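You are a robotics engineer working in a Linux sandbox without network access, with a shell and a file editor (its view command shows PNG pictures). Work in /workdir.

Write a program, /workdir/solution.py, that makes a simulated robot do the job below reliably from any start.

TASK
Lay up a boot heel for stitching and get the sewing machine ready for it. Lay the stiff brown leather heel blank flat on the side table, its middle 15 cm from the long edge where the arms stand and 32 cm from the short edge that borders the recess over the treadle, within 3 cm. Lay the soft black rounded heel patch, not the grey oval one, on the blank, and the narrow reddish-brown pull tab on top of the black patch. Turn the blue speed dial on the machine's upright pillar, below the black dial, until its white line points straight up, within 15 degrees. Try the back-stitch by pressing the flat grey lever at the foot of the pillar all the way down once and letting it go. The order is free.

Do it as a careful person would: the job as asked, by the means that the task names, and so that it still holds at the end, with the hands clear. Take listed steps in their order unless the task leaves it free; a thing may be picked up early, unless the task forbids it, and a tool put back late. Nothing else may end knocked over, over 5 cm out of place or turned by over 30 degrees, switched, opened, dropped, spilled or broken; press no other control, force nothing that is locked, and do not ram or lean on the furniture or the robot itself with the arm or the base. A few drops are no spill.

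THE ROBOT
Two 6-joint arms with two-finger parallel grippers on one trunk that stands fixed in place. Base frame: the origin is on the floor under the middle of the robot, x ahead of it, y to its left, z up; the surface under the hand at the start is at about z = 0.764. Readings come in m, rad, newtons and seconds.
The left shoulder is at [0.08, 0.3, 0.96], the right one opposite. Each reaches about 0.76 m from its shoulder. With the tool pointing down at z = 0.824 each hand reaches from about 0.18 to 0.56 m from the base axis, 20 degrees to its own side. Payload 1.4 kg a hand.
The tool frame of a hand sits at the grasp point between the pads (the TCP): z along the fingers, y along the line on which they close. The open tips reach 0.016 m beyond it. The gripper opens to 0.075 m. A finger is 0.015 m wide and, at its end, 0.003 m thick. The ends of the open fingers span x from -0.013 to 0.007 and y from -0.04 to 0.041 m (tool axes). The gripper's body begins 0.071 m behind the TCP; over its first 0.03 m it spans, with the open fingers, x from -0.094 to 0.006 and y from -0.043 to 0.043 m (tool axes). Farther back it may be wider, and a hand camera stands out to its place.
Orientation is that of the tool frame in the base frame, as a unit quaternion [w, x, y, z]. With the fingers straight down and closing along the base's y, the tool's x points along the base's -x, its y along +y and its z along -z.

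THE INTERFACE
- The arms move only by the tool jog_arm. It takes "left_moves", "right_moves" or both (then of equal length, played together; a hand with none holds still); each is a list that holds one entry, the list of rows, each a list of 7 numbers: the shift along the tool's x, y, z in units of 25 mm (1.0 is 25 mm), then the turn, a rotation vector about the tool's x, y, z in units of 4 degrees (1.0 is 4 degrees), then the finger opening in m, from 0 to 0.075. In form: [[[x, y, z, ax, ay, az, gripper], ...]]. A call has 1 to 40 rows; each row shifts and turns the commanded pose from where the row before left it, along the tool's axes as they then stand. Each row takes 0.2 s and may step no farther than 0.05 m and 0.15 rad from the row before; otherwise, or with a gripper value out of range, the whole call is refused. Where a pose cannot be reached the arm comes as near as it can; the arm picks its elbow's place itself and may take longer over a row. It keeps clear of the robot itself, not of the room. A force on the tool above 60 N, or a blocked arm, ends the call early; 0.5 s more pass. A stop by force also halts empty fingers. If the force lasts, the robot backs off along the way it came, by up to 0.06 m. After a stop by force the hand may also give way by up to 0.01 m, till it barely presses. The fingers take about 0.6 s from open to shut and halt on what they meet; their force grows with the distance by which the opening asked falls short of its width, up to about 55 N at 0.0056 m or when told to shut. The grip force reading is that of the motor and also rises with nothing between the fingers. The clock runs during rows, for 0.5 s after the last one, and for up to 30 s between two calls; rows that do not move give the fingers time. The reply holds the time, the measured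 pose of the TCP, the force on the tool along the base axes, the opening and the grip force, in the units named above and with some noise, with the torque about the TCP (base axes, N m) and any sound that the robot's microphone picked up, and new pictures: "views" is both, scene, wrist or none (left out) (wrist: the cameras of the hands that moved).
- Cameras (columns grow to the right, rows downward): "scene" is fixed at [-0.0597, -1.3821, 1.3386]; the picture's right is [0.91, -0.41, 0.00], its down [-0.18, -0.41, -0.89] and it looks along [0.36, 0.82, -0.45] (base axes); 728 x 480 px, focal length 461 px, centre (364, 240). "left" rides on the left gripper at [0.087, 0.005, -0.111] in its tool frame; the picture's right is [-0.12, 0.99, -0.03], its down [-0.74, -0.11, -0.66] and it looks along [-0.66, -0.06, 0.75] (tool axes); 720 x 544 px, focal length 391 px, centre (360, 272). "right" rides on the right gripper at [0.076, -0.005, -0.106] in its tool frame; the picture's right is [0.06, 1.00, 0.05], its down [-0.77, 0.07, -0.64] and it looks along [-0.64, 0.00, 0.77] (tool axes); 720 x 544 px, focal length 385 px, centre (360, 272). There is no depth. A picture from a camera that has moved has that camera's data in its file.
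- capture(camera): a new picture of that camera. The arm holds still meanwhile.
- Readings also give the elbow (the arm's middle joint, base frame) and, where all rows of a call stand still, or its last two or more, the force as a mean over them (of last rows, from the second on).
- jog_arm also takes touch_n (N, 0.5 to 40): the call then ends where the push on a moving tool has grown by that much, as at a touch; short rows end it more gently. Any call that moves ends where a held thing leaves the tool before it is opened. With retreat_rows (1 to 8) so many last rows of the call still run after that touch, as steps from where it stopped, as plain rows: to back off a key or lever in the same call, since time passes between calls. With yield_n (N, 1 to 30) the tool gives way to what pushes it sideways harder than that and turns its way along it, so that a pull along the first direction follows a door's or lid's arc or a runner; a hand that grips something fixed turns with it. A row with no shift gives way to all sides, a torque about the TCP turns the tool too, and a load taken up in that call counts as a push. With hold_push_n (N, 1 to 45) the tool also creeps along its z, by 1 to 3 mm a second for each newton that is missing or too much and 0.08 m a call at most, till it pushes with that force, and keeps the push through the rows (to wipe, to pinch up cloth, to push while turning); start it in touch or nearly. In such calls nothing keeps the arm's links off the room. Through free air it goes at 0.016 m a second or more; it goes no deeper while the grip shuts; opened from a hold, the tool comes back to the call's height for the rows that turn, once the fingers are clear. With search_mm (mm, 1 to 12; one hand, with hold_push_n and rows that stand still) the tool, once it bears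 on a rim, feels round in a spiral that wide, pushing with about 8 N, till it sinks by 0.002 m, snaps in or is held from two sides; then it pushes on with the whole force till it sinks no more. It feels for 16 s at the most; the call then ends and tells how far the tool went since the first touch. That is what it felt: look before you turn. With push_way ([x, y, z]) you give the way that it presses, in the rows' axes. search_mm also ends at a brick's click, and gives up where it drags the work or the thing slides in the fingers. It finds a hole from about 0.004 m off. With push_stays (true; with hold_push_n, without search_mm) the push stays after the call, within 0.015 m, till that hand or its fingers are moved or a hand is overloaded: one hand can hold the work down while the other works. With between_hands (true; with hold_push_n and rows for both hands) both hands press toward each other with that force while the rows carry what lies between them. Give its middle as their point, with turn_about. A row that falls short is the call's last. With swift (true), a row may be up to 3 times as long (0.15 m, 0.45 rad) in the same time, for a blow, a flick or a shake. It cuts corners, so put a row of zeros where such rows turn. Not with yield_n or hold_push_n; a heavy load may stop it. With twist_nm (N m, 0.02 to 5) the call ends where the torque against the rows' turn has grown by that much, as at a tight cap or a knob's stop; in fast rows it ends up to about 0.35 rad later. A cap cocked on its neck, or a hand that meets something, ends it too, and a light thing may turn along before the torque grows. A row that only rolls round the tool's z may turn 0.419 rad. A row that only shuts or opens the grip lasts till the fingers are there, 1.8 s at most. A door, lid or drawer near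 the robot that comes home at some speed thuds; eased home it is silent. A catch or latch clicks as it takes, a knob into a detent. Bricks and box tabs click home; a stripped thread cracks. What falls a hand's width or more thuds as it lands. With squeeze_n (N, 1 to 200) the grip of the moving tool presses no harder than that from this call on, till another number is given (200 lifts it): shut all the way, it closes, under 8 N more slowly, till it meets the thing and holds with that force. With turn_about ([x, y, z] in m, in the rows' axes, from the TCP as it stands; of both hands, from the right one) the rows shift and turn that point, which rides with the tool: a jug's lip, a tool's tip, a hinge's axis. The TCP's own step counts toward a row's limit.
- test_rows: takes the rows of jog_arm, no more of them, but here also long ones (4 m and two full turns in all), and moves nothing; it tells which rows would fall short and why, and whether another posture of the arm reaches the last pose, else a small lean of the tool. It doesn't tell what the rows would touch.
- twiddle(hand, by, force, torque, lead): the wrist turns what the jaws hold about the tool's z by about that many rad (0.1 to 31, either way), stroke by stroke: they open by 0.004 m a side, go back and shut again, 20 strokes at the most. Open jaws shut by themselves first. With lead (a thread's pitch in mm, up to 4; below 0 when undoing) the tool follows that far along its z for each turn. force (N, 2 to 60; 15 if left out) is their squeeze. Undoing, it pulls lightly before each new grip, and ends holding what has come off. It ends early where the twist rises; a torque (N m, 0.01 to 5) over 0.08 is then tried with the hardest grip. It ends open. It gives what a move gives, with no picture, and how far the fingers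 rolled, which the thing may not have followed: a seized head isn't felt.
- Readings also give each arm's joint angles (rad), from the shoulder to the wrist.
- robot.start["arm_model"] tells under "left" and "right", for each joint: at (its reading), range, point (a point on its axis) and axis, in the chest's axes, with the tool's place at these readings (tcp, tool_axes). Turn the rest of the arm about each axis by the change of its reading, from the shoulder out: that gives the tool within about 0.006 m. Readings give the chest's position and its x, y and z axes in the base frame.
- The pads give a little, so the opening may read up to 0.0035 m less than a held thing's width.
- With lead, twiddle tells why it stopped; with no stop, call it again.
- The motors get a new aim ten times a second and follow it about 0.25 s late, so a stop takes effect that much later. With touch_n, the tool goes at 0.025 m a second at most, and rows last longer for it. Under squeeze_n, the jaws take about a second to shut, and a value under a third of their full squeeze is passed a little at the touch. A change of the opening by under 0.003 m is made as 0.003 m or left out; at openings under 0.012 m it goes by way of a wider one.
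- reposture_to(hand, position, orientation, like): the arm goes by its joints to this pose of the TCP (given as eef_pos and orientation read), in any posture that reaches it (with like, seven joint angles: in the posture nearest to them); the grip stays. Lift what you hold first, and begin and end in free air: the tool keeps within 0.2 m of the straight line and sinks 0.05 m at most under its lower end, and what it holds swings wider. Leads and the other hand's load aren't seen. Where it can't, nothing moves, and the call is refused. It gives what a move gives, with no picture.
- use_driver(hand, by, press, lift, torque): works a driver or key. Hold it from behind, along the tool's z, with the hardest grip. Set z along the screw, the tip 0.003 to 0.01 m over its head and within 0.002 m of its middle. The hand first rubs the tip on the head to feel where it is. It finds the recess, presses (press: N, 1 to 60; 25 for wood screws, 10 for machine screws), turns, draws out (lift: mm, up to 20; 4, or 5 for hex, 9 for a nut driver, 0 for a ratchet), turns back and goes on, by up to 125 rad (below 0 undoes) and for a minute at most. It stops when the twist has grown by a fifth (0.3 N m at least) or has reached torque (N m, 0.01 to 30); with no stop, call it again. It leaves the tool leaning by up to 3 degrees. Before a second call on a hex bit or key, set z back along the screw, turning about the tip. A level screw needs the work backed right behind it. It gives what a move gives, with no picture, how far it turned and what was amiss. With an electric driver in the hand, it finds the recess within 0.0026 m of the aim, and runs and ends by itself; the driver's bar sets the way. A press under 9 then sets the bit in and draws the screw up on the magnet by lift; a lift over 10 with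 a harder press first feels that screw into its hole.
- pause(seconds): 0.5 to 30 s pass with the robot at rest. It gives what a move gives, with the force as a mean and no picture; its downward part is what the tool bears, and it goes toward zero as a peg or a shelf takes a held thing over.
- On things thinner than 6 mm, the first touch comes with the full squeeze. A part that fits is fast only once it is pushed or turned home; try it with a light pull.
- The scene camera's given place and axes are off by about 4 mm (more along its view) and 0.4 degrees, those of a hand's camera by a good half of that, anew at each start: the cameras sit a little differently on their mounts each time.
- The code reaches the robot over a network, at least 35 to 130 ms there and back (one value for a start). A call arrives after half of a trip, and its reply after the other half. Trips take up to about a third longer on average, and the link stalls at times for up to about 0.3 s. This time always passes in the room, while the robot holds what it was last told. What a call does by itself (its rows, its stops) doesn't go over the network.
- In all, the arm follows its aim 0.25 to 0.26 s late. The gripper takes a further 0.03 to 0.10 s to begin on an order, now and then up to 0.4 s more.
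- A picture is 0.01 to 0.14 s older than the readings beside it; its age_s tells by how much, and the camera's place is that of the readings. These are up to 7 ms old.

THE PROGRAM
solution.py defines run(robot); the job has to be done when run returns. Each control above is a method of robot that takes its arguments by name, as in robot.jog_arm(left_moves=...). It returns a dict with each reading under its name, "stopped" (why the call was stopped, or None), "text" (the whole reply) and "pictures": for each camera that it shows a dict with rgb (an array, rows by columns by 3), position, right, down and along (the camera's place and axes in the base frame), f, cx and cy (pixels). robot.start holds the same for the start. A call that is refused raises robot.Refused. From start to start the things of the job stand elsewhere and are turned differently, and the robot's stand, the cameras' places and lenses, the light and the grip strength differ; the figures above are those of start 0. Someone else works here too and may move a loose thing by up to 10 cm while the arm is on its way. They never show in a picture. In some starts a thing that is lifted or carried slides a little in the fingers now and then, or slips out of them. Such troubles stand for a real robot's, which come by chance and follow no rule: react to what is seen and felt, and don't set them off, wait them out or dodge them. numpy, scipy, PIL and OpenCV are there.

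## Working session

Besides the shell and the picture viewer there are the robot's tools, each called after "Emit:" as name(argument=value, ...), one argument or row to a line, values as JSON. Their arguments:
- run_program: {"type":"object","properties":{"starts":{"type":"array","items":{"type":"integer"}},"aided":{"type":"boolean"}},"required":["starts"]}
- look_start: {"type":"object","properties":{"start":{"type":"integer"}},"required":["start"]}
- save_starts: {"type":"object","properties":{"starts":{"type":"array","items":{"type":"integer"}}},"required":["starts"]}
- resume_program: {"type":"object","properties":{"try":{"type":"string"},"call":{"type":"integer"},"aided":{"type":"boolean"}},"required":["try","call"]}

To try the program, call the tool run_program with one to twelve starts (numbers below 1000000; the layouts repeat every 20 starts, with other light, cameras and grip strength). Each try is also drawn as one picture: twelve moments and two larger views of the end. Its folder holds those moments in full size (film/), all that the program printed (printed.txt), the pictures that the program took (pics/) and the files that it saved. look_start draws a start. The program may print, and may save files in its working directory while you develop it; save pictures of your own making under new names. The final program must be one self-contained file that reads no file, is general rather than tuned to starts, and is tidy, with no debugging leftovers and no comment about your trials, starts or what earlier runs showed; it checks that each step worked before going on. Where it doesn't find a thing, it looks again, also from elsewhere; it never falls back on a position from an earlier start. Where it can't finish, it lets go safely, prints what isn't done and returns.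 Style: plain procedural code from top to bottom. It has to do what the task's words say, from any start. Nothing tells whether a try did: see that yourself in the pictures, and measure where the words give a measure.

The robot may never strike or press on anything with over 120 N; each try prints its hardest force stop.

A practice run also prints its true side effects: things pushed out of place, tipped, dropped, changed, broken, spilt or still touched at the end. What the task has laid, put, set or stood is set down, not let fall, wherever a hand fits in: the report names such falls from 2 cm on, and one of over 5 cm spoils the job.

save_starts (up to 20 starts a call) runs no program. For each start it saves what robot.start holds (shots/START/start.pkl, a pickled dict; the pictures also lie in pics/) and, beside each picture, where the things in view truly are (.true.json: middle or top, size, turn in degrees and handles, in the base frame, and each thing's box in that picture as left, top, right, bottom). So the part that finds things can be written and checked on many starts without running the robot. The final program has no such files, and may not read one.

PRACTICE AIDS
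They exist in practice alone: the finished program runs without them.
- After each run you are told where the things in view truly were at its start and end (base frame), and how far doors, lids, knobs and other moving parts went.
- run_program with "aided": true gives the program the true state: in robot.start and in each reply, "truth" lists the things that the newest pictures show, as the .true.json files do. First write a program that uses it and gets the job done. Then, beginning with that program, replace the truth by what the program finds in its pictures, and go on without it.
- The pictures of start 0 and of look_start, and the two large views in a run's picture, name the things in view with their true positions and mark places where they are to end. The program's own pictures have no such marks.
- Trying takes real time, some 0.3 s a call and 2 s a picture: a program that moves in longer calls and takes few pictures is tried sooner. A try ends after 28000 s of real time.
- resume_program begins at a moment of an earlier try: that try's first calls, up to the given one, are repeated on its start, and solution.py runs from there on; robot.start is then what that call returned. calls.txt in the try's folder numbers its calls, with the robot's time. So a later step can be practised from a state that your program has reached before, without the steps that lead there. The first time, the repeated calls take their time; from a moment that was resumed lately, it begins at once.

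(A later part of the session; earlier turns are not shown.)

```bash
cd /workdir && ls && ls src dev && cat dev/build.py && cat src/00_head.py src/02_const.py src/05_dbg.py
```

```text
dev
pics
runs
shots
solution.py
src
start0
dev:
build.py
cal.py
ds.py
e1.py
e2.py
e3.py
e4.py
e5.py
e6.py
kin.py
lag.py
lay.pkl
lg.py
lib0.py
lib1.py
mont.py
o.sh
ref.pkl
views.py

src:
00_head.py
02_const.py
05_dbg.py
10_arm.py
20_see.py
22_find.py
24_machine.py
30_job.py
import sys,re
final=len(sys.argv)>1 and sys.argv[1]=='final'
parts=['00_head','02_const']+([] if final else ['05_dbg'])+['10_arm','20_see','22_find','24_machine','30_job']
s=''.join(open(f'/workdir/src/{p}.py').read() for p in parts)
if final: s=''.join(l for l in s.splitlines(True) if not l.rstrip().endswith('#DBG'))
else: s+=''.join(open(f).read() for f in sys.argv[1:])
compile(s,'solution.py','exec');open('/workdir/solution.py','w').write(s);print(len(s.splitlines()),'lines')
"""Lay up a boot heel (blank, patch, pull tab), set the speed dial and try the back-stitch lever.

Lengths are in m and angles in rad unless a name says otherwise.
"""
import cv2
import numpy as np
from scipy import ndimage
from scipy.optimize import least_squares
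from scipy.spatial.transform import Rotation

# The robot.
JOINTS = [0, 1, 3, 4, 5, 6]                                   # the third of the seven readings is a dummy
STIFFNESS = np.array([80.0, 80.0, 80.0, 10.0, 10.0, 10.0])    # N m / rad
FRICTION_LAG = np.radians([0.2, 0.62, 0.37, 0.32, 0.32, 0.3])  # how far a joint stops short of its command
ZERO_SPREAD = np.radians([0.3, 0.3, 0.3, 2.2, 2.0, 2.2])      # how far a joint's zero may be off
WIDE = 0.075                                                  # full finger opening
FINGERTIP = np.array([0.0037, 0.0397, 0.016])                 # an open finger's end, in the tool frame
CAMERA = np.array([0.085, 0.0, -0.108])                       # about where a hand's camera is, in the tool frame
TIP_DROP = 0.0175                                             # the TCP's height over what the tips stand on
MOUNT_FRONT, MOUNT_UNDERSIDE, MOUNT_TOP = 0.165, 0.79, 0.856  # the plate that carries the arms
UP = np.array([0.0, 0.0, 1.0])

# The pieces, from the bottom of the stack up: outline in mm about the middle, the share of it that a picture must
# show, the finger opening to take it, the gap while it is held, and how high it is carried and let go.
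BLANK, PATCH, TAB = "heel blank", "black patch", "pull tab"
PIECES = {
    BLANK: {"outline": [(-48, -32.5), (48, -32.5), (55, -29), (57.5, -22), (48, 18), (39, 28), (28, 32.5),
                        (-28, 32.5), (-39, 28), (-48, 18), (-57.5, -22), (-55, -29), (-48, -32.5)],
            "colours": {"brown": 1.0, "black": 0.55},  # the patch may cover it up to its edge
            "least fit": 0.5, "opening": WIDE, "held": (0.058, 0.069), "lift": 0.016, "lay": 0.001},
    PATCH: {"outline": [(-50, 0), (-48, -16), (-43.5, -29.5), (-20, -31), (12, -28), (43, -21.5), (49, -9), (49, 9),
                        (43, 21.5), (12, 28), (-20, 31), (-43.5, 29.5), (-48, 16), (-50, 0)],
            "colours": {"black": 1.0},
            "least fit": 0.5, "opening": WIDE, "held": (0.002, 0.03), "lift": 0.017, "lay": 0.009},
    TAB: {"outline": [(-65, 0), (-62, -13.5), (62, -13.5), (65, 0), (62, 13.5), (-62, 13.5), (-65, 0)],
          "colours": {"brown": 1.0},
          "least fit": 0.58, "opening": 0.045, "held": (0.002, 0.03), "lift": 0.027, "lay": 0.011},
}

# The work place. The table frame has its origin at the side table's corner by the recess, x away from the arms.
GOAL = (0.15, -0.32)
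RECESS_DEPTH = 0.27
TABLE_EDGES = [(270, 120), (270, 0), (0, 0), (0, -300)]       # back of the recess, short edge, long edge, in mm
DIAL_SHAPE = [(0.0, 0.012), (0.012, 0.0125)]                  # depth behind the dial's face, and radius there
LEVER_FROM_DIAL = np.array([-0.045, 0.128, -0.091])           # where on the machine to look for the lever's free end
LEVER_TRAVEL = 0.034

# Tool poses to look from: x, y, z, then yaw, lean and roll in degrees.
TABLE_VIEWS = [(0.37, -0.23, 0.90, -25, 25, -20), (0.38, -0.06, 0.92, -20, 30, 10), (0.41, -0.16, 1.01, 0, 10, -5),
               (0.28, -0.09, 0.99, 0, 0, 0), (0.33, -0.12, 0.97, 90, 0, 0), (0.38, -0.19, 0.88, 90, 28, -24),
               (0.40, -0.21, 1.00, 95, -10, 10), (0.44, -0.36, 0.96, 75, 25, 0),
               (0.43, -0.38, 0.91, 95, 10, 30)]                                            # right hand, base frame
PIECE_VIEWS = [(0.12, 0.04, 0.25, -5, 30, 15), (0.11, -0.19, 0.23, -30, 20, 10), (0.11, -0.18, 0.14, 0, 35, 0),
               (0.22, -0.12, 0.12, -40, 35, 25)]                                           # left hand, table frame
PILLAR_VIEWS = [(0.31, 0.0, 0.175, 0, 70, 0), (0.30, 0.04, 0.19, 0, 70, 0),
                (0.30, -0.04, 0.19, 0, 70, 0), (0.24, 0.0, 0.19, 0, 45, 0)]                # left hand, table frame
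import pickle, time
np.set_printoptions(precision=4, suppress=True, linewidth=200)
LOG = []
OUT = []
TRUE = {}
def say(*a):
    OUT.append(' '.join(str(x) for x in a)); open('out.txt', 'a').write(OUT[-1] + '\n')
def note(arm, r, tag=''):
    for t in r.get('truth') or []: TRUE[t['name']] = t
    r2 = dict(r); r2['pictures'] = {c: dict(p, rgb=cv2.imencode('.png', p['rgb'])[1]) for c, p in r.get('pictures', {}).items()}
    LOG.append((tag, arm and arm['name'], r2, arm and np.r_[arm['offset'], arm['mount shift']]))
    pickle.dump(LOG[-1], open('log.pkl', 'ab'))
    extra = [l for l in r['text'].split('\n') if l and not l.startswith(('time', 'left_', 'right_', 'chest', 'pictures', 'taken')) and 'joints allow' not in l]
    if extra or r.get('stopped'): say('   !!', len(LOG) - 1, *extra)
def truth(name):
    return next(t for n, t in TRUE.items() if name in n)
def tell(name):
    try: t = truth(name)
    except StopIteration: return
    say('   true', name, *[f'{k}={t[k]}' for k in ('centre', 'yaw', 'tilt', 'now', 'top_z', 'lies_open') if k in t])
def against(name, spot):
    try: t = truth({'heel blank': 'blank', 'black patch': 'black heel'}.get(name, name))
    except StopIteration: return ''
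    return f"err {((spot['xy'] - t['centre'][:2]) * 1000).round(1)} {t.get('yaw', '')}"
def show(tag, arm, p=None, R=None):
    P, Q = tool(arm); r = arm['reply']; h = arm['name']
    say(f"#{len(LOG) - 1} {tag} p={P}", '' if p is None else f"dp={((P - p) * 1000).round(1)}", '' if R is None else f"dr={np.degrees(rotvec(R.T @ Q)).round(1)}",
        f"F={np.round(r.get(h + '_mean force', r[h + '_force']), 1)} gap={r[h + '_finger_gap']} gf={r[h + '_grip_force']}")
ARM={'left': {'at': [-0.00489, 0.46338, 0.0, 1.62647, 1.04336, 1.56486, -0.00541], 'range': [[-2.58309, 3.01942], [-1.53589, 2.05949], [0.0, 0.0], [0.03491, 3.05433], [-1.53589, 1.53589], [0.03491, 3.10669], [-2.05949, 2.05949]], 'point': [[0.06, 0.3, -0.0409], [0.08, 0.3001, 0.0], [0.08, 0.3001, 0.0], [0.198, 0.3006, 0.2362], [0.4405, 0.3018, 0.1667], [0.4806, 0.302, 0.0931], [0.4414, 0.3016, 0.0574]], 'axis': [[0.0, 0.0, -1.0], [-0.0048, 1.0, 0.0], [0.0, 0.0, 0.0], [-0.0048, 1.0, 0.0], [-0.0048, 1.0, 0.0], [1.0, 0.0048, 0.0085], [-0.0085, 0.006, 0.9999]], 'slides': [False, False, False, False, False, False, False], 'tcp': [0.3985, 0.3009, -0.0739], 'tool_axes': [[-1.0, 0.0005, -0.0085], [0.0006, 1.0, -0.006], [0.0085, -0.006, -0.9999]]}, 'right': {'at': [-0.00367, 0.46722, 0.0, 1.62822, 1.04179, 1.5783, -0.00279], 'range': [[-2.58309, 3.01942], [-1.53589, 2.05949], [0.0, 0.0], [0.03491, 3.05433], [-1.53589, 1.53589], [0.03491, 3.10669], [-2.05949, 2.05949]], 'point': [[0.06, -0.3, -0.0409], [0.08, -0.3, 0.0], [0.08, -0.3, 0.0], [0.1989, -0.3005, 0.2357], [0.441, -0.3014, 0.1649], [0.4808, -0.3016, 0.0911], [0.4415, -0.3017, 0.0556]], 'axis': [[0.0, 0.0, 1.0], [0.0037, 1.0, 0.0], [0.0, 0.0, 0.0], [0.0037, 1.0, 0.0], [0.0037, 1.0, 0.0], [-1.0, 0.0037, -0.0044], [0.0044, -0.0075, -1.0]], 'slides': [False, False, False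, False, False, False, False], 'tcp': [0.3981, -0.3026, -0.0755], 'tool_axes': [[-1.0, 0.001, -0.0044], [0.001, 1.0, -0.0075], [0.0044, -0.0075, -1.0]]}}
```

```bash
cd /workdir && cat src/10_arm.py src/20_see.py
```

```text
class Trouble(Exception):
    """A step that could not be carried out."""


# ---------------------------------------------------------------- kinematics

def turn(vector):
    return cv2.Rodrigues(np.asarray(vector, float))[0]


def rotvec(matrix):
    return Rotation.from_matrix(matrix).as_rotvec()


def aim(yaw, lean):
    """Tool axes with the fingers down, facing along yaw, the tips swung forward by lean."""
    return turn(UP * yaw) @ turn([0.0, np.pi - lean, 0.0])


def make_arm(robot, name):
    start = robot.start
    start.setdefault('arm_model', ARM)  #DBG
    model = start["arm_model"][name]
    chest = np.array(start["chest position"])
    low, high = np.array(model["range"])[JOINTS].T
    low[2] = 0.55  # keeps the elbow from stretching straight
    joints = np.array(start[name + "_joint angles"])[JOINTS]
    return {"robot": robot, "name": name, "low": low + 0.05, "high": high - 0.05,
            "at": np.array(model["at"])[JOINTS], "axis": np.array(model["axis"])[JOINTS],
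            "point": np.array(model["point"])[JOINTS] + chest, "tcp": np.array(model["tcp"]) + chest,
            "axes": Rotation.from_matrix(np.array(model["tool_axes"]).T).as_matrix(),
            "offset": np.zeros(6), "shift": np.zeros(3), "mount shift": np.zeros(3),
            "joints": joints, "command": joints, "opening": WIDE, "reply": start}


def chain(arm, angles):
    """Tool place, tool axes and Jacobian at these joint angles."""
    axes, shift, lines, points = np.eye(3), np.zeros(3), [], []
    for axis, point, angle in zip(arm["axis"], arm["point"], angles - arm["at"]):
        lines.append(axes @ axis)
        points.append(axes @ point + shift)
        step = turn(axis * angle)
        shift = shift + axes @ (point - step @ point)
        axes = axes @ step
    place = axes @ arm["tcp"] + shift
    return place, axes @ arm["axes"], np.hstack([np.cross(lines, place - points), lines]).T


def set_zero_errors(arm, offset):
    """The joints' zeros are off by this much, while the tool's place reads true in the rest pose."""
    arm["offset"] = offset
    arm["shift"] = arm["tcp"] - chain(arm, arm["at"] + offset)[0]


def actual(arm, joints):
    """Tool place, tool axes and Jacobian at these readings, with the zero errors taken out."""
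    place, axes, jacobian = chain(arm, joints + arm["offset"])
    return place + arm["shift"], axes, jacobian


def tool(arm):
    return actual(arm, arm["joints"])[:2]


def solve(arm, place, axes, seed=None):
    """Joint readings that put the tool at a pose, or None if it is out of reach."""
    joints = arm["at"] if seed is None else seed
    weight = np.array([1, 1, 1, 0.2, 0.2, 0.2])
    for _ in range(40):
        now, now_axes, jacobian = actual(arm, joints)
        error = weight * np.r_[place - now, rotvec(axes @ now_axes.T)]
        if np.linalg.norm(error) < 3e-5:
            return joints
        jacobian = jacobian * weight[:, None]
        step = jacobian.T @ np.linalg.solve(jacobian @ jacobian.T + 3e-5 * np.eye(6), error)
        moved = np.clip(joints + step / max(1.0, abs(step).max() / 0.4), arm["low"], arm["high"])
        if abs(moved - joints).max() < 1e-5:
            break
        joints = moved
    return None


# ---------------------------------------------------------------- moving

def take_reply(arm, reply):
    arm["reply"] = reply
    arm["joints"] = np.array(reply[arm["name"] + "_joint angles"])[JOINTS]
    note(arm, reply)  #DBG


def send(arm, commands, rest=0, **options):
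    """Play joint commands as jog rows, then `rest` rows that stand still."""
    rows, reached = [], []
    for command in commands:
        before = reached[-1] if reached else arm["command"]
        (p0, r0, _), (p1, r1, _) = chain(arm, before), chain(arm, command)
        parts = int(max(np.linalg.norm(p1 - p0) / 0.04, np.linalg.norm(rotvec(r0.T @ r1)) / 0.13)) + 1
        for part in np.linspace(before, command, parts + 1)[1:]:
            p1, r1, _ = chain(arm, part)
            row = np.r_[r0.T @ (p1 - p0) / 0.025, np.degrees(rotvec(r0.T @ r1)) / 4, arm["opening"]]
            rows.append(row.tolist())
            reached.append(part)
            p0, r0 = p1, r1
    reached += [reached[-1] if reached else arm["command"]] * rest
    rows += [[0.0] * 6 + [float(arm["opening"])]] * rest
    for first in range(0, len(rows), 40):
        moves = {arm["name"] + "_moves": [rows[first:first + 40]]}
        reply = arm["robot"].jog_arm(**moves, **options)
        take_reply(arm, reply)
        if reply["stopped"] or "out of reach" in reply["text"]:
            arm["command"] = arm["joints"]
            raise Trouble(f"the {arm['name']} arm stopped: {reply['stopped'] or 'out of reach'}")
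        arm["command"] = reached[first:first + 40][-1]


def follow(arm, path, push=0.0):
    """Run along joint readings. The commands lead by the friction lag and by the give for a downward push (N)."""
    commands, before, lead = [], arm["joints"], np.zeros(6)
    for joints in path:
        lead = np.clip(lead + (joints - before) / 0.001, -1, 1)
        commands.append(joints + lead * FRICTION_LAG - push * actual(arm, joints)[2][2] / STIFFNESS)
        before = joints
    before = arm['joints']  #DBG
    send(arm, commands)
    if not push: pickle.dump((lead, arm['joints'] - arm['command'], arm['joints'], arm['name'], path[-1] - before, len(path), arm['reply'][arm['name'] + '_force'], tool(arm)[0]), open('lag.pkl', 'ab'))  #DBG


def eased(count):
    """Shares of a way in about `count` even steps, with shorter ones to start and to stop."""
    shares = np.cumsum([0.1, 0.5] + [1.0] * max(count - 1, 0) + [0.5, 0.15])
    return shares / shares[-1]


def straight(arm, place, axes, step):
    """Joint readings along the straight way to a pose, or None where that leaves the reach."""
    now, now_axes = tool(arm)
    swing = rotvec(now_axes.T @ axes)
    count = int(max(np.linalg.norm(place - now) / step, np.linalg.norm(swing) / min(0.12, 12 * step))) + 1
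    path = [arm["joints"]]
    for share in eased(count):
        path.append(solve(arm, now + share * (place - now), now_axes @ turn(share * swing), path[-1]))
        if path[-1] is None:
            return None
    return path[1:]


def move(arm, place, axes, step=0.03):
    """Go to a pose, straight if that can be done, else by the joints."""
    path = straight(arm, place, axes, step)
    if path is None:
        goal = solve(arm, place, axes)
        if goal is None:
            raise Trouble(f"the {arm['name']} hand cannot reach {np.round(place, 2)}")
        swing = goal - arm["joints"]
        path = arm["joints"] + eased(int(abs(swing).max() / (3 * step)) + 1)[:, None] * swing
        say('   by joints')  #DBG
    follow(arm, path)
    if step < 0.02: show('move', arm, place, axes)  #DBG


def sink(arm, xy, axes, push, floor):
    """Lower the tool over a spot in small steps, pushing with so many N, until it sinks no farther."""
    level = np.inf
    while level - tool(arm)[0][2] > 0.001:
        level = tool(arm)[0][2]
        joints = solve(arm, np.r_[xy, level - 0.004], axes, arm["joints"])
        if level < floor or joints is None:
            raise Trouble("the fingertips met nothing on the way down")
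        follow(arm, [joints], push)
    if push < 5: show(f'sink {push}', arm, np.r_[xy, level], axes)  #DBG


def fingers(arm, opening):
    """Set the finger opening, with a moderate squeeze, and return the gap that results."""
    arm["opening"] = opening
    send(arm, [], rest=3, squeeze_n=20)
    return gap(arm)


def gap(arm):
    return arm["reply"][arm["name"] + "_finger_gap"]


def fits(arm, place, axes):
    """Whether a pose is well within reach and keeps the camera off the mounting plate."""
    lens = place + axes @ CAMERA
    if np.hypot(max(lens[0] - MOUNT_FRONT, 0), max(lens[2] - MOUNT_TOP, 0)) < 0.04:
        return False
    outward = place - arm["point"][1]
    return solve(arm, place + 0.006 * outward / np.linalg.norm(outward), axes) is not None


def back_off(arm):
    """Let go, draw back into free air, and tie the commanded pose to the real one again."""
    fingers(arm, WIDE)
    place, axes = tool(arm)
    for away in (-0.06 * axes[:, 2], 0.06 * UP, 0.03 * UP):
        if fits(arm, place + away, axes):
            move(arm, place + away, axes, 0.01)
            break
    joints = arm["joints"]
    place, axes, _ = chain(arm, joints)
    take_reply(arm, arm["robot"].reposture_to(
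        hand=arm["name"], position=place.tolist(), like=np.insert(joints, 2, 0).tolist(),
        orientation=np.roll(Rotation.from_matrix(axes).as_quat(), 1).tolist()))
    arm["command"] = joints
    show('resync', arm, *actual(arm, joints)[:2])  #DBG


def park(arm):
    place = np.array([0.33, 0.42 if arm["name"] == "left" else -0.42, 0.95])
    if np.linalg.norm(tool(arm)[0] - place) > 0.02:
        move(arm, place, aim(0, 0))


# ---------------------------------------------------------------- pictures

def make_view(arm, picture):
    """A picture with the table's white scaled to 1, and the readings it was taken at."""
    rgb = cv2.GaussianBlur(np.asarray(picture["rgb"], np.float32), (0, 0), 1.0) + 1
    light = rgb.mean(2)
    rgb /= rgb[light >= np.percentile(light, 75)].mean(0)
    axes = Rotation.from_matrix(np.stack([picture[key] for key in ("right", "down", "along")], 1)).as_matrix()
    place, tool_axes, _ = chain(arm, arm["joints"])
    return {"arm": arm, "joints": arm["joints"], "rgb": rgb, "f": picture["f"],
            "centre": np.array([picture["cx"], picture["cy"]]) - 0.5,
            "mount": tool_axes.T @ (picture["position"] - place), "mount axes": tool_axes.T @ axes}


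def look(arm):
    reply = arm["robot"].capture(camera=arm["name"])
    note(arm, dict(arm['reply'], pictures=reply['pictures'], truth=reply.get('truth'), text=''), 'look')  #DBG
    return make_view(arm, reply["pictures"][arm["name"]])


def survey(arm, poses, origin, yaw=0.0):
    """Yield a picture from each pose that is in reach; the poses are given in a frame with this origin and yaw."""
    for pose in poses:
        swing, lean, roll = np.radians(pose[3:])
        place, axes = origin + turn(UP * yaw) @ pose[:3], aim(yaw + swing, lean) @ turn([roll, 0, 0])
        if solve(arm, place, axes) is not None:
            move(arm, place, axes)
            yield look(arm)
        else: say('   view out of reach', pose)  #DBG


def camera(view):
    """Place and axes of the camera, with the arm's known errors taken out."""
    arm = view["arm"]
    place, axes, _ = actual(arm, view["joints"])
    return place + axes @ (view["mount"] + arm["mount shift"]), axes @ view["mount axes"]


def rays(view, pixels):
    """The camera's place and the directions in which it sees these pixels."""
    place, axes = camera(view)
    return place, np.c_[(pixels - view["centre"]) / view["f"], np.ones(len(pixels))] @ axes.T


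def on_level(view, pixels, height):
    """x and y where these pixels meet a level plane."""
    place, ways = rays(view, pixels)
    return place[:2] + ways[:, :2] * (height - place[2]) / np.minimum(ways[:, 2:], -0.05)


def project(view, points):
    place, axes = camera(view)
    seen = (points - place) @ axes
    return seen[..., :2] / np.maximum(seen[..., 2:], 1e-4) * view["f"] + view["centre"]


def sample(view, image, points):
    """An image's values at a grid of points in the room; NaN outside the picture and behind the open hand."""
    image = np.float32(np.where(view["arm"]["hand mask"], np.nan, image))
    return cv2.remap(image, np.float32(project(view, points)), None, cv2.INTER_LINEAR, borderValue=np.nan)


# ---------------------------------------------------------------- calibrating the arms

def dark_outlines(view):
    """Sub-pixel outlines of the dark, convex shapes that are wholly surrounded by something light."""
    blue = view["rgb"][..., 2]
    ground = ndimage.grey_closing(blue, size=(180, 180))
    outlines = []
    for line in cv2.findContours(np.uint8(blue < 0.65 * ground), cv2.RETR_LIST, cv2.CHAIN_APPROX_NONE)[0]:
        area, line = -cv2.contourArea(line, oriented=True), line[:, 0]
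        inside = line.min() > 1 and (line.max(0) < np.array(blue.shape[::-1]) - 2).all()
        if not inside or area < max(500, 0.92 * cv2.contourArea(cv2.convexHull(line))):
            continue
        line = ndimage.gaussian_filter1d(line.astype(float), 2, axis=0, mode="wrap")
        across = (np.roll(line, -2, 0) - np.roll(line, 2, 0)) @ [[0, 1], [-1, 0]]
        across /= np.linalg.norm(across, axis=1, keepdims=True)
        steps = np.linspace(-4, 4, 33)
        profile = ndimage.map_coordinates(blue, (line + steps[:, None, None] * across).T[::-1], order=1)
        rise = np.maximum(np.gradient(profile, axis=1), 1e-4) ** 2
        shift = ndimage.gaussian_filter1d(rise @ steps / rise.sum(1), 2, mode="wrap")
        outlines.append((line + shift[:, None] * across)[::2])
    return outlines


def find_fingers(arm, views):
    """Mask what never turns light in the arm's pictures, and correct the camera's place by the fingertips."""
    labels = ndimage.label(np.max([view["rgb"].mean(2) for view in views], 0) < 0.6)[0]
    hand = labels == 1 + np.argmax(np.bincount(labels.ravel())[1:])
    arm["hand mask"] = cv2.dilate(np.maximum.accumulate(np.uint8(hand)), np.ones((9, 9))) > 0
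    view = views[0]
    mount = np.mean([view["mount"] for view in views], 0)
    pixels = np.argwhere(hand)[:, ::-1]
    ways = np.c_[(pixels - view["centre"]) / view["f"], np.ones(len(pixels))] @ view["mount axes"].T
    points = mount + ways * (FINGERTIP[2] - mount[2]) / np.maximum(ways[:, 2:], 0.01)
    tips = []
    for side in (-1, 1):
        near = points[np.linalg.norm(points - FINGERTIP * [1, side, 1], axis=1) < 0.015]
        if len(near):
            tips.append(near[near[:, 0] > near[:, 0].max() - 0.002].mean(0))
    if len(tips) == 2 and abs(tips[1][0] - tips[0][0]) < 0.0015:
        scale = 2 * FINGERTIP[1] / (tips[1][1] - tips[0][1])
        arm["mount shift"] = FINGERTIP * [1, 0, 1] + (mount - np.mean(tips, 0)) * scale - mount


def flat_shapes(views, height):
    """Outlines of piece-sized things on the table, grouped by the thing they belong to."""
    groups = []
    for view in views:
        for line in dark_outlines(view):
            middle, sides, _ = cv2.minAreaRect(np.float32(on_level(view, line, height)))
            red, _, blue = view["rgb"][tuple(np.int32(line.mean(0))[::-1])]
            if not (0.07 < max(sides) < 0.17 and min(sides) < 0.1 and 0.4 < blue / red < 1.2
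                    and middle[0] < 0.65 and -0.62 < middle[1] < 0.25):
                continue
            kind = (blue / red < 0.75, min(sides) < 0.33 * max(sides))
            group = next((group for group in groups if group["kind"] == kind
                          and np.linalg.norm(group["middle"] - middle) < 0.07), None)
            if group is None:
                groups.append({"kind": kind, "middle": np.array(middle), "seen": [(view, line)]})
            else:
                group["seen"].append((view, line))
    return [group["seen"] for group in groups if len(group["seen"]) > 1]


def disagreement(seen, height):
    """For each sighting of one thing, by how many mm its outline differs from the others' all round."""
    angles = np.linspace(0, 2 * np.pi, 24, endpoint=False)
    extents = np.array([(on_level(view, line, height + 0.002) @ [np.cos(angles), np.sin(angles)]).max(0)
                        for view, line in seen])
    return (extents - extents.mean(0)) * 1000


def calibrate(arms, views, height):
    """Set the joints' zero errors so that all pictures agree on the flat pieces; return the table's height."""
    spread = np.r_[np.tile(ZERO_SPREAD, len(arms)), 0.01]

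    def misfit(guess):
        for arm, offset in zip(arms, (guess * spread)[:-1].reshape(-1, 6)):
            set_zero_errors(arm, offset)
        level = height + guess[-1] * spread[-1]
        return np.concatenate([guess] + [0.2 * disagreement(seen, level).ravel() for seen in groups])

    guess, level = np.zeros(len(spread)), height
    groups = flat_shapes(views, height)
    while sum(len(seen) - 1 for seen in groups) >= 5:
        guess = least_squares(misfit, guess, max_nfev=6).x
        misfit(guess)
        level = height + guess[-1] * spread[-1]
        worst, group, index = max((np.sqrt(np.mean(row ** 2)), group, index) for group, seen in enumerate(groups)
                                  for index, row in enumerate(disagreement(seen, level)))
        say('calibrate', [len(seen) for seen in groups], 'worst %.1f' % worst, np.degrees(guess * spread)[:-1].round(1), 'z %.4f' % level)  #DBG
        if worst < 4:
            return level
        del groups[group][index]
        groups = [seen for seen in groups if len(seen) > 1]
    return None
```

```bash
cd /workdir && cat src/22_find.py src/24_machine.py
```

```text
# ---------------------------------------------------------------- finding the pieces and the table's corner

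def likeness(rgb, colours):
    """How much each pixel looks like the colours, from 0 to 1; they are given as {name: weight}."""
    red, green, blue = cv2.split(rgb)
    light, redness = rgb.mean(2), (red - blue) / (red + blue)
    grey = np.clip((0.16 - abs(redness)) / 0.08, 0, 1)
    shares = {"brown": np.clip((redness - 0.06) / 0.12, 0, 1) * np.clip((green / red - 0.45) / 0.1, 0, 1),
              "black": grey * np.clip((0.55 - light) / 0.2, 0, 1),
              "white": grey * np.clip((light - 0.3) / 0.2, 0, 1)}
    return sum(weight * shares[colour] for colour, weight in colours.items())


def trace(corners, count=80):
    """Even points along a counter-clockwise line through corners given in mm, with the outward normals."""
    corners = np.array(corners) / 1000
    lengths = np.r_[0, np.cumsum(np.linalg.norm(np.diff(corners, axis=0), axis=1))]
    marks = np.stack([np.interp(np.linspace(0, lengths[-1], count + 1), lengths, values) for values in corners.T], 1)
    ahead = np.diff(marks, axis=0)
    return marks[:-1] + ahead / 2, ahead @ [[0, -1], [1, 0]] / np.linalg.norm(ahead, axis=1, keepdims=True)


def spin(points, yaw):
    return np.asarray(points) @ turn(UP * yaw)[:2, :2].T


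def at_height(xy, height):
    return np.insert(xy, 2, height, axis=-1)


def on_table(table, xy):
    """Whether there is table top at these places."""
    x, y = np.moveaxis(spin(xy - table["corner"][:2], -table["yaw"]), -1, 0)
    return (x > 0) & ((y < 0) | (x > RECESS_DEPTH))


def plan_view(views, table, colours, grid):
    """A colour's likeness on a grid of places on the table, averaged over pictures; NaN where none shows it."""
    points = at_height(grid, table["height"] + 0.003)
    total = weights = 0
    for view in views:
        place = camera(view)[0]
        values = sample(view, likeness(view["rgb"], colour), points)
        share = (MOUNT_UNDERSIDE - table["height"]) / (place[2] - table["height"])
        known = np.isfinite(values) & (grid[..., 0] + share * (place[0] - grid[..., 0]) > MOUNT_FRONT)
        weight = known / np.sum((points - place) ** 2, -1) ** 2
        total, weights = total + weight * np.nan_to_num(values), weights + weight
    if "corner" in table:
        weights = weights * on_table(table, grid)
    return total / np.where(weights > 0, weights, np.nan)


def search(views, table, colours, corners, degrees, middle, reach):
    """Where, within reach of middle, an outline best fits a colour's edges: the share that fits, xy and yaw."""
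    cell = 0.002
    line, normals = trace(corners)
    half = int(np.linalg.norm(line, axis=1).max() / cell) + 1
    counts = np.int32(np.broadcast_to(reach, 2) / cell) + half
    grid = middle + cell * np.dstack(np.meshgrid(*[np.arange(-count, count + 1) for count in counts]))
    plan = cv2.GaussianBlur(plan_view(views, table, colours, grid), (5, 5), 1.5)
    edges = [np.float32(np.nan_to_num(slope)) * -3.8 for slope in np.gradient(plan)[::-1]]  # a sharp edge gives 1
    best = (0.0, np.array(middle), 0.0)
    for yaw in np.radians(degrees):
        cells = tuple(np.int32(np.round(spin(line, yaw) / cell) + half).T[::-1])
        fit = 0
        for edge, part in zip(edges, spin(normals, yaw).T):
            kernel = np.zeros((2 * half + 1, 2 * half + 1), np.float32)
            np.add.at(kernel, cells, part / len(line))
            fit = fit + cv2.filter2D(edge, -1, kernel)[half:-half, half:-half]
        if fit.max() > best[0]:
            best = (fit.max(), grid[half:-half, half:-half].reshape(-1, 2)[fit.argmax()], yaw)
    return best


def refine(view, piece, xy, yaw, level):
    """Fit a piece's outline closely to one picture. Its apparent size tells the level of its top."""
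    line, normals = trace(piece["outline"])
    steps = np.linspace(-0.006, 0.006, 49)
    points = at_height(xy + spin(line[:, None] + steps[:, None] * normals[:, None], yaw), level)
    drops = np.maximum(-np.gradient(sample(view, likeness(view["rgb"], piece["colours"]), points), axis=1), 0)
    clear = drops.sum(1) > 0.7
    line, normals, drops = line[clear], normals[clear], drops[clear] ** 2
    offsets = drops @ steps / drops.sum(1)
    effects = np.c_[normals, np.sum(spin(line, np.pi / 2) * normals, 1), np.sum(line * normals, 1)]
    spread = np.array([0.003, 0.003, 0.05, 0.02])  # shift along and across, turn, growth
    change = spread * least_squares(lambda x: np.r_[(effects @ (x * spread) - offsets) / 0.0007, x],
                                    np.zeros(4), loss="soft_l1").x
    place = camera(view)[0]
    middle = place + (np.r_[xy + spin(change[:2], yaw), level] - place) / (1 + change[3])
    return {"xy": middle[:2], "yaw": yaw + change[2], "level": middle[2]}


def locate(views, table, name, middle=(0.42, -0.13), reach=(0.25, 0.37), least=None):
    """A piece's xy, yaw and level, or None if these pictures don't show it."""
    piece, level = PIECES[name], table["height"] + 0.003
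    fit, xy, yaw = search(views, table, piece["colours"], piece["outline"], range(-180, 180, 4), middle, reach)
    if fit < (least or piece["least fit"]):
        say('   not found', name, 'fit %.2f' % fit, xy, '%.0f' % np.degrees(yaw))  #DBG
        return None
    spot = refine(views[0], piece, xy, yaw, level) if len(views) == 1 else {"xy": xy, "yaw": yaw, "level": level}
    say('   found', name, 'fit %.2f' % fit, spot['xy'], '%.1f' % np.degrees(spot['yaw']), 'level %.1f' % (1000 * (spot['level'] - table['height'])), against(name, spot))  #DBG
    return dict(spot, yaw=half_turn(spot["yaw"]))


def half_turn(yaw):
    """The same line's direction, between -90 and 90 degrees."""
    return (yaw + np.pi / 2) % np.pi - np.pi / 2


# ---------------------------------------------------------------- finding the dial and the lever

def find_dial(view, table):
    """Middle of the blue dial's face and its white line's angle (clockwise from straight up), or None."""
    frame = turn(UP * table["yaw"])
    angles = np.linspace(0, 2 * np.pi, 48, endpoint=False)
    circle = np.stack([np.cos(angles), np.sin(angles)])
    body = np.vstack([np.c_[np.full(48, depth), radius * circle.T] for depth, radius in DIAL_SHAPE]) @ frame.T
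    red, _, blue = cv2.split(view["rgb"])
    for line in cv2.findContours(np.uint8(blue > 1.5 * red + 0.02), cv2.RETR_EXTERNAL, cv2.CHAIN_APPROX_NONE)[0]:
        line = line[:, 0]
        if len(line) < 50 or view["arm"]["hand mask"][line[:, 1], line[:, 0]].any():
            continue
        middle, radius = cv2.minEnclosingCircle(line)
        place, ways = rays(view, np.array([middle]))
        extents = (line @ circle).max(0)
        fit = least_squares(lambda face: (project(view, face + body) @ circle).max(0) - extents,
                            place + ways[0] * view["f"] * DIAL_SHAPE[-1][1] / radius)
        face = fit.x
        x, y, z = (face - table["corner"]) @ frame
        if np.std(fit.fun) > 0.06 * radius or not (0.33 < x < 0.53 and abs(y) < 0.1 and 0.11 < z < 0.24):
            continue
        spots = np.mgrid[-0.01:0.0101:0.00025, -0.01:0.0101:0.00025].reshape(2, -1).T
        spots = spots[np.linalg.norm(spots, axis=1) < 0.8 * DIAL_SHAPE[0][1]]
        pixels = project(view, face + spots @ [UP, -frame[:, 1]])
        white = ndimage.map_coordinates(red, pixels.T[::-1], order=1)
        if white.max() < 1.8 * np.median(white):
            continue
        stroke = spots[white > (white.max() + np.median(white)) / 2]
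        way = np.linalg.eigh(np.cov(stroke.T))[1][:, 1]
        way = way * np.sign(way @ stroke.mean(0)) + stroke.mean(0) / np.linalg.norm(stroke.mean(0))
        say('dial', np.array([x, y, z]) * 1000, 'fit %.3f' % (np.std(fit.fun) / radius), 'angle %.1f' % np.degrees(np.arctan2(way[1], way[0])), 'centroid %.1f' % np.degrees(np.arctan2(*stroke.mean(0)[::-1])))  #DBG
        return face, np.arctan2(way[1], way[0])
    return None


def find_lever(view, around):
    """The dark round mark on the free end of the grey lever, sought on the level of a point, or None."""
    cell = 0.0005
    steps = np.arange(-0.05, 0.05, cell)
    points = around + np.dstack(np.meshgrid(steps, steps, 0))
    plan = sample(view, view["rgb"].mean(2), points)
    radii = np.hypot(*np.mgrid[-18:19, -18:19]) * cell
    ring = cv2.erode(np.nan_to_num(plan), np.uint8((radii > 0.0075) & (radii < 0.009)))
    spot = cv2.dilate(np.nan_to_num(plan, nan=1.0), np.uint8(radii < 0.0025))
    contrast = ring / spot
    say('lever contrast %.2f' % contrast.max(), (points.reshape(-1, 3)[contrast.argmax()] - around) * 1000)  #DBG
    return points.reshape(-1, 3)[contrast.argmax()] if contrast.max() > 1.25 else None
```

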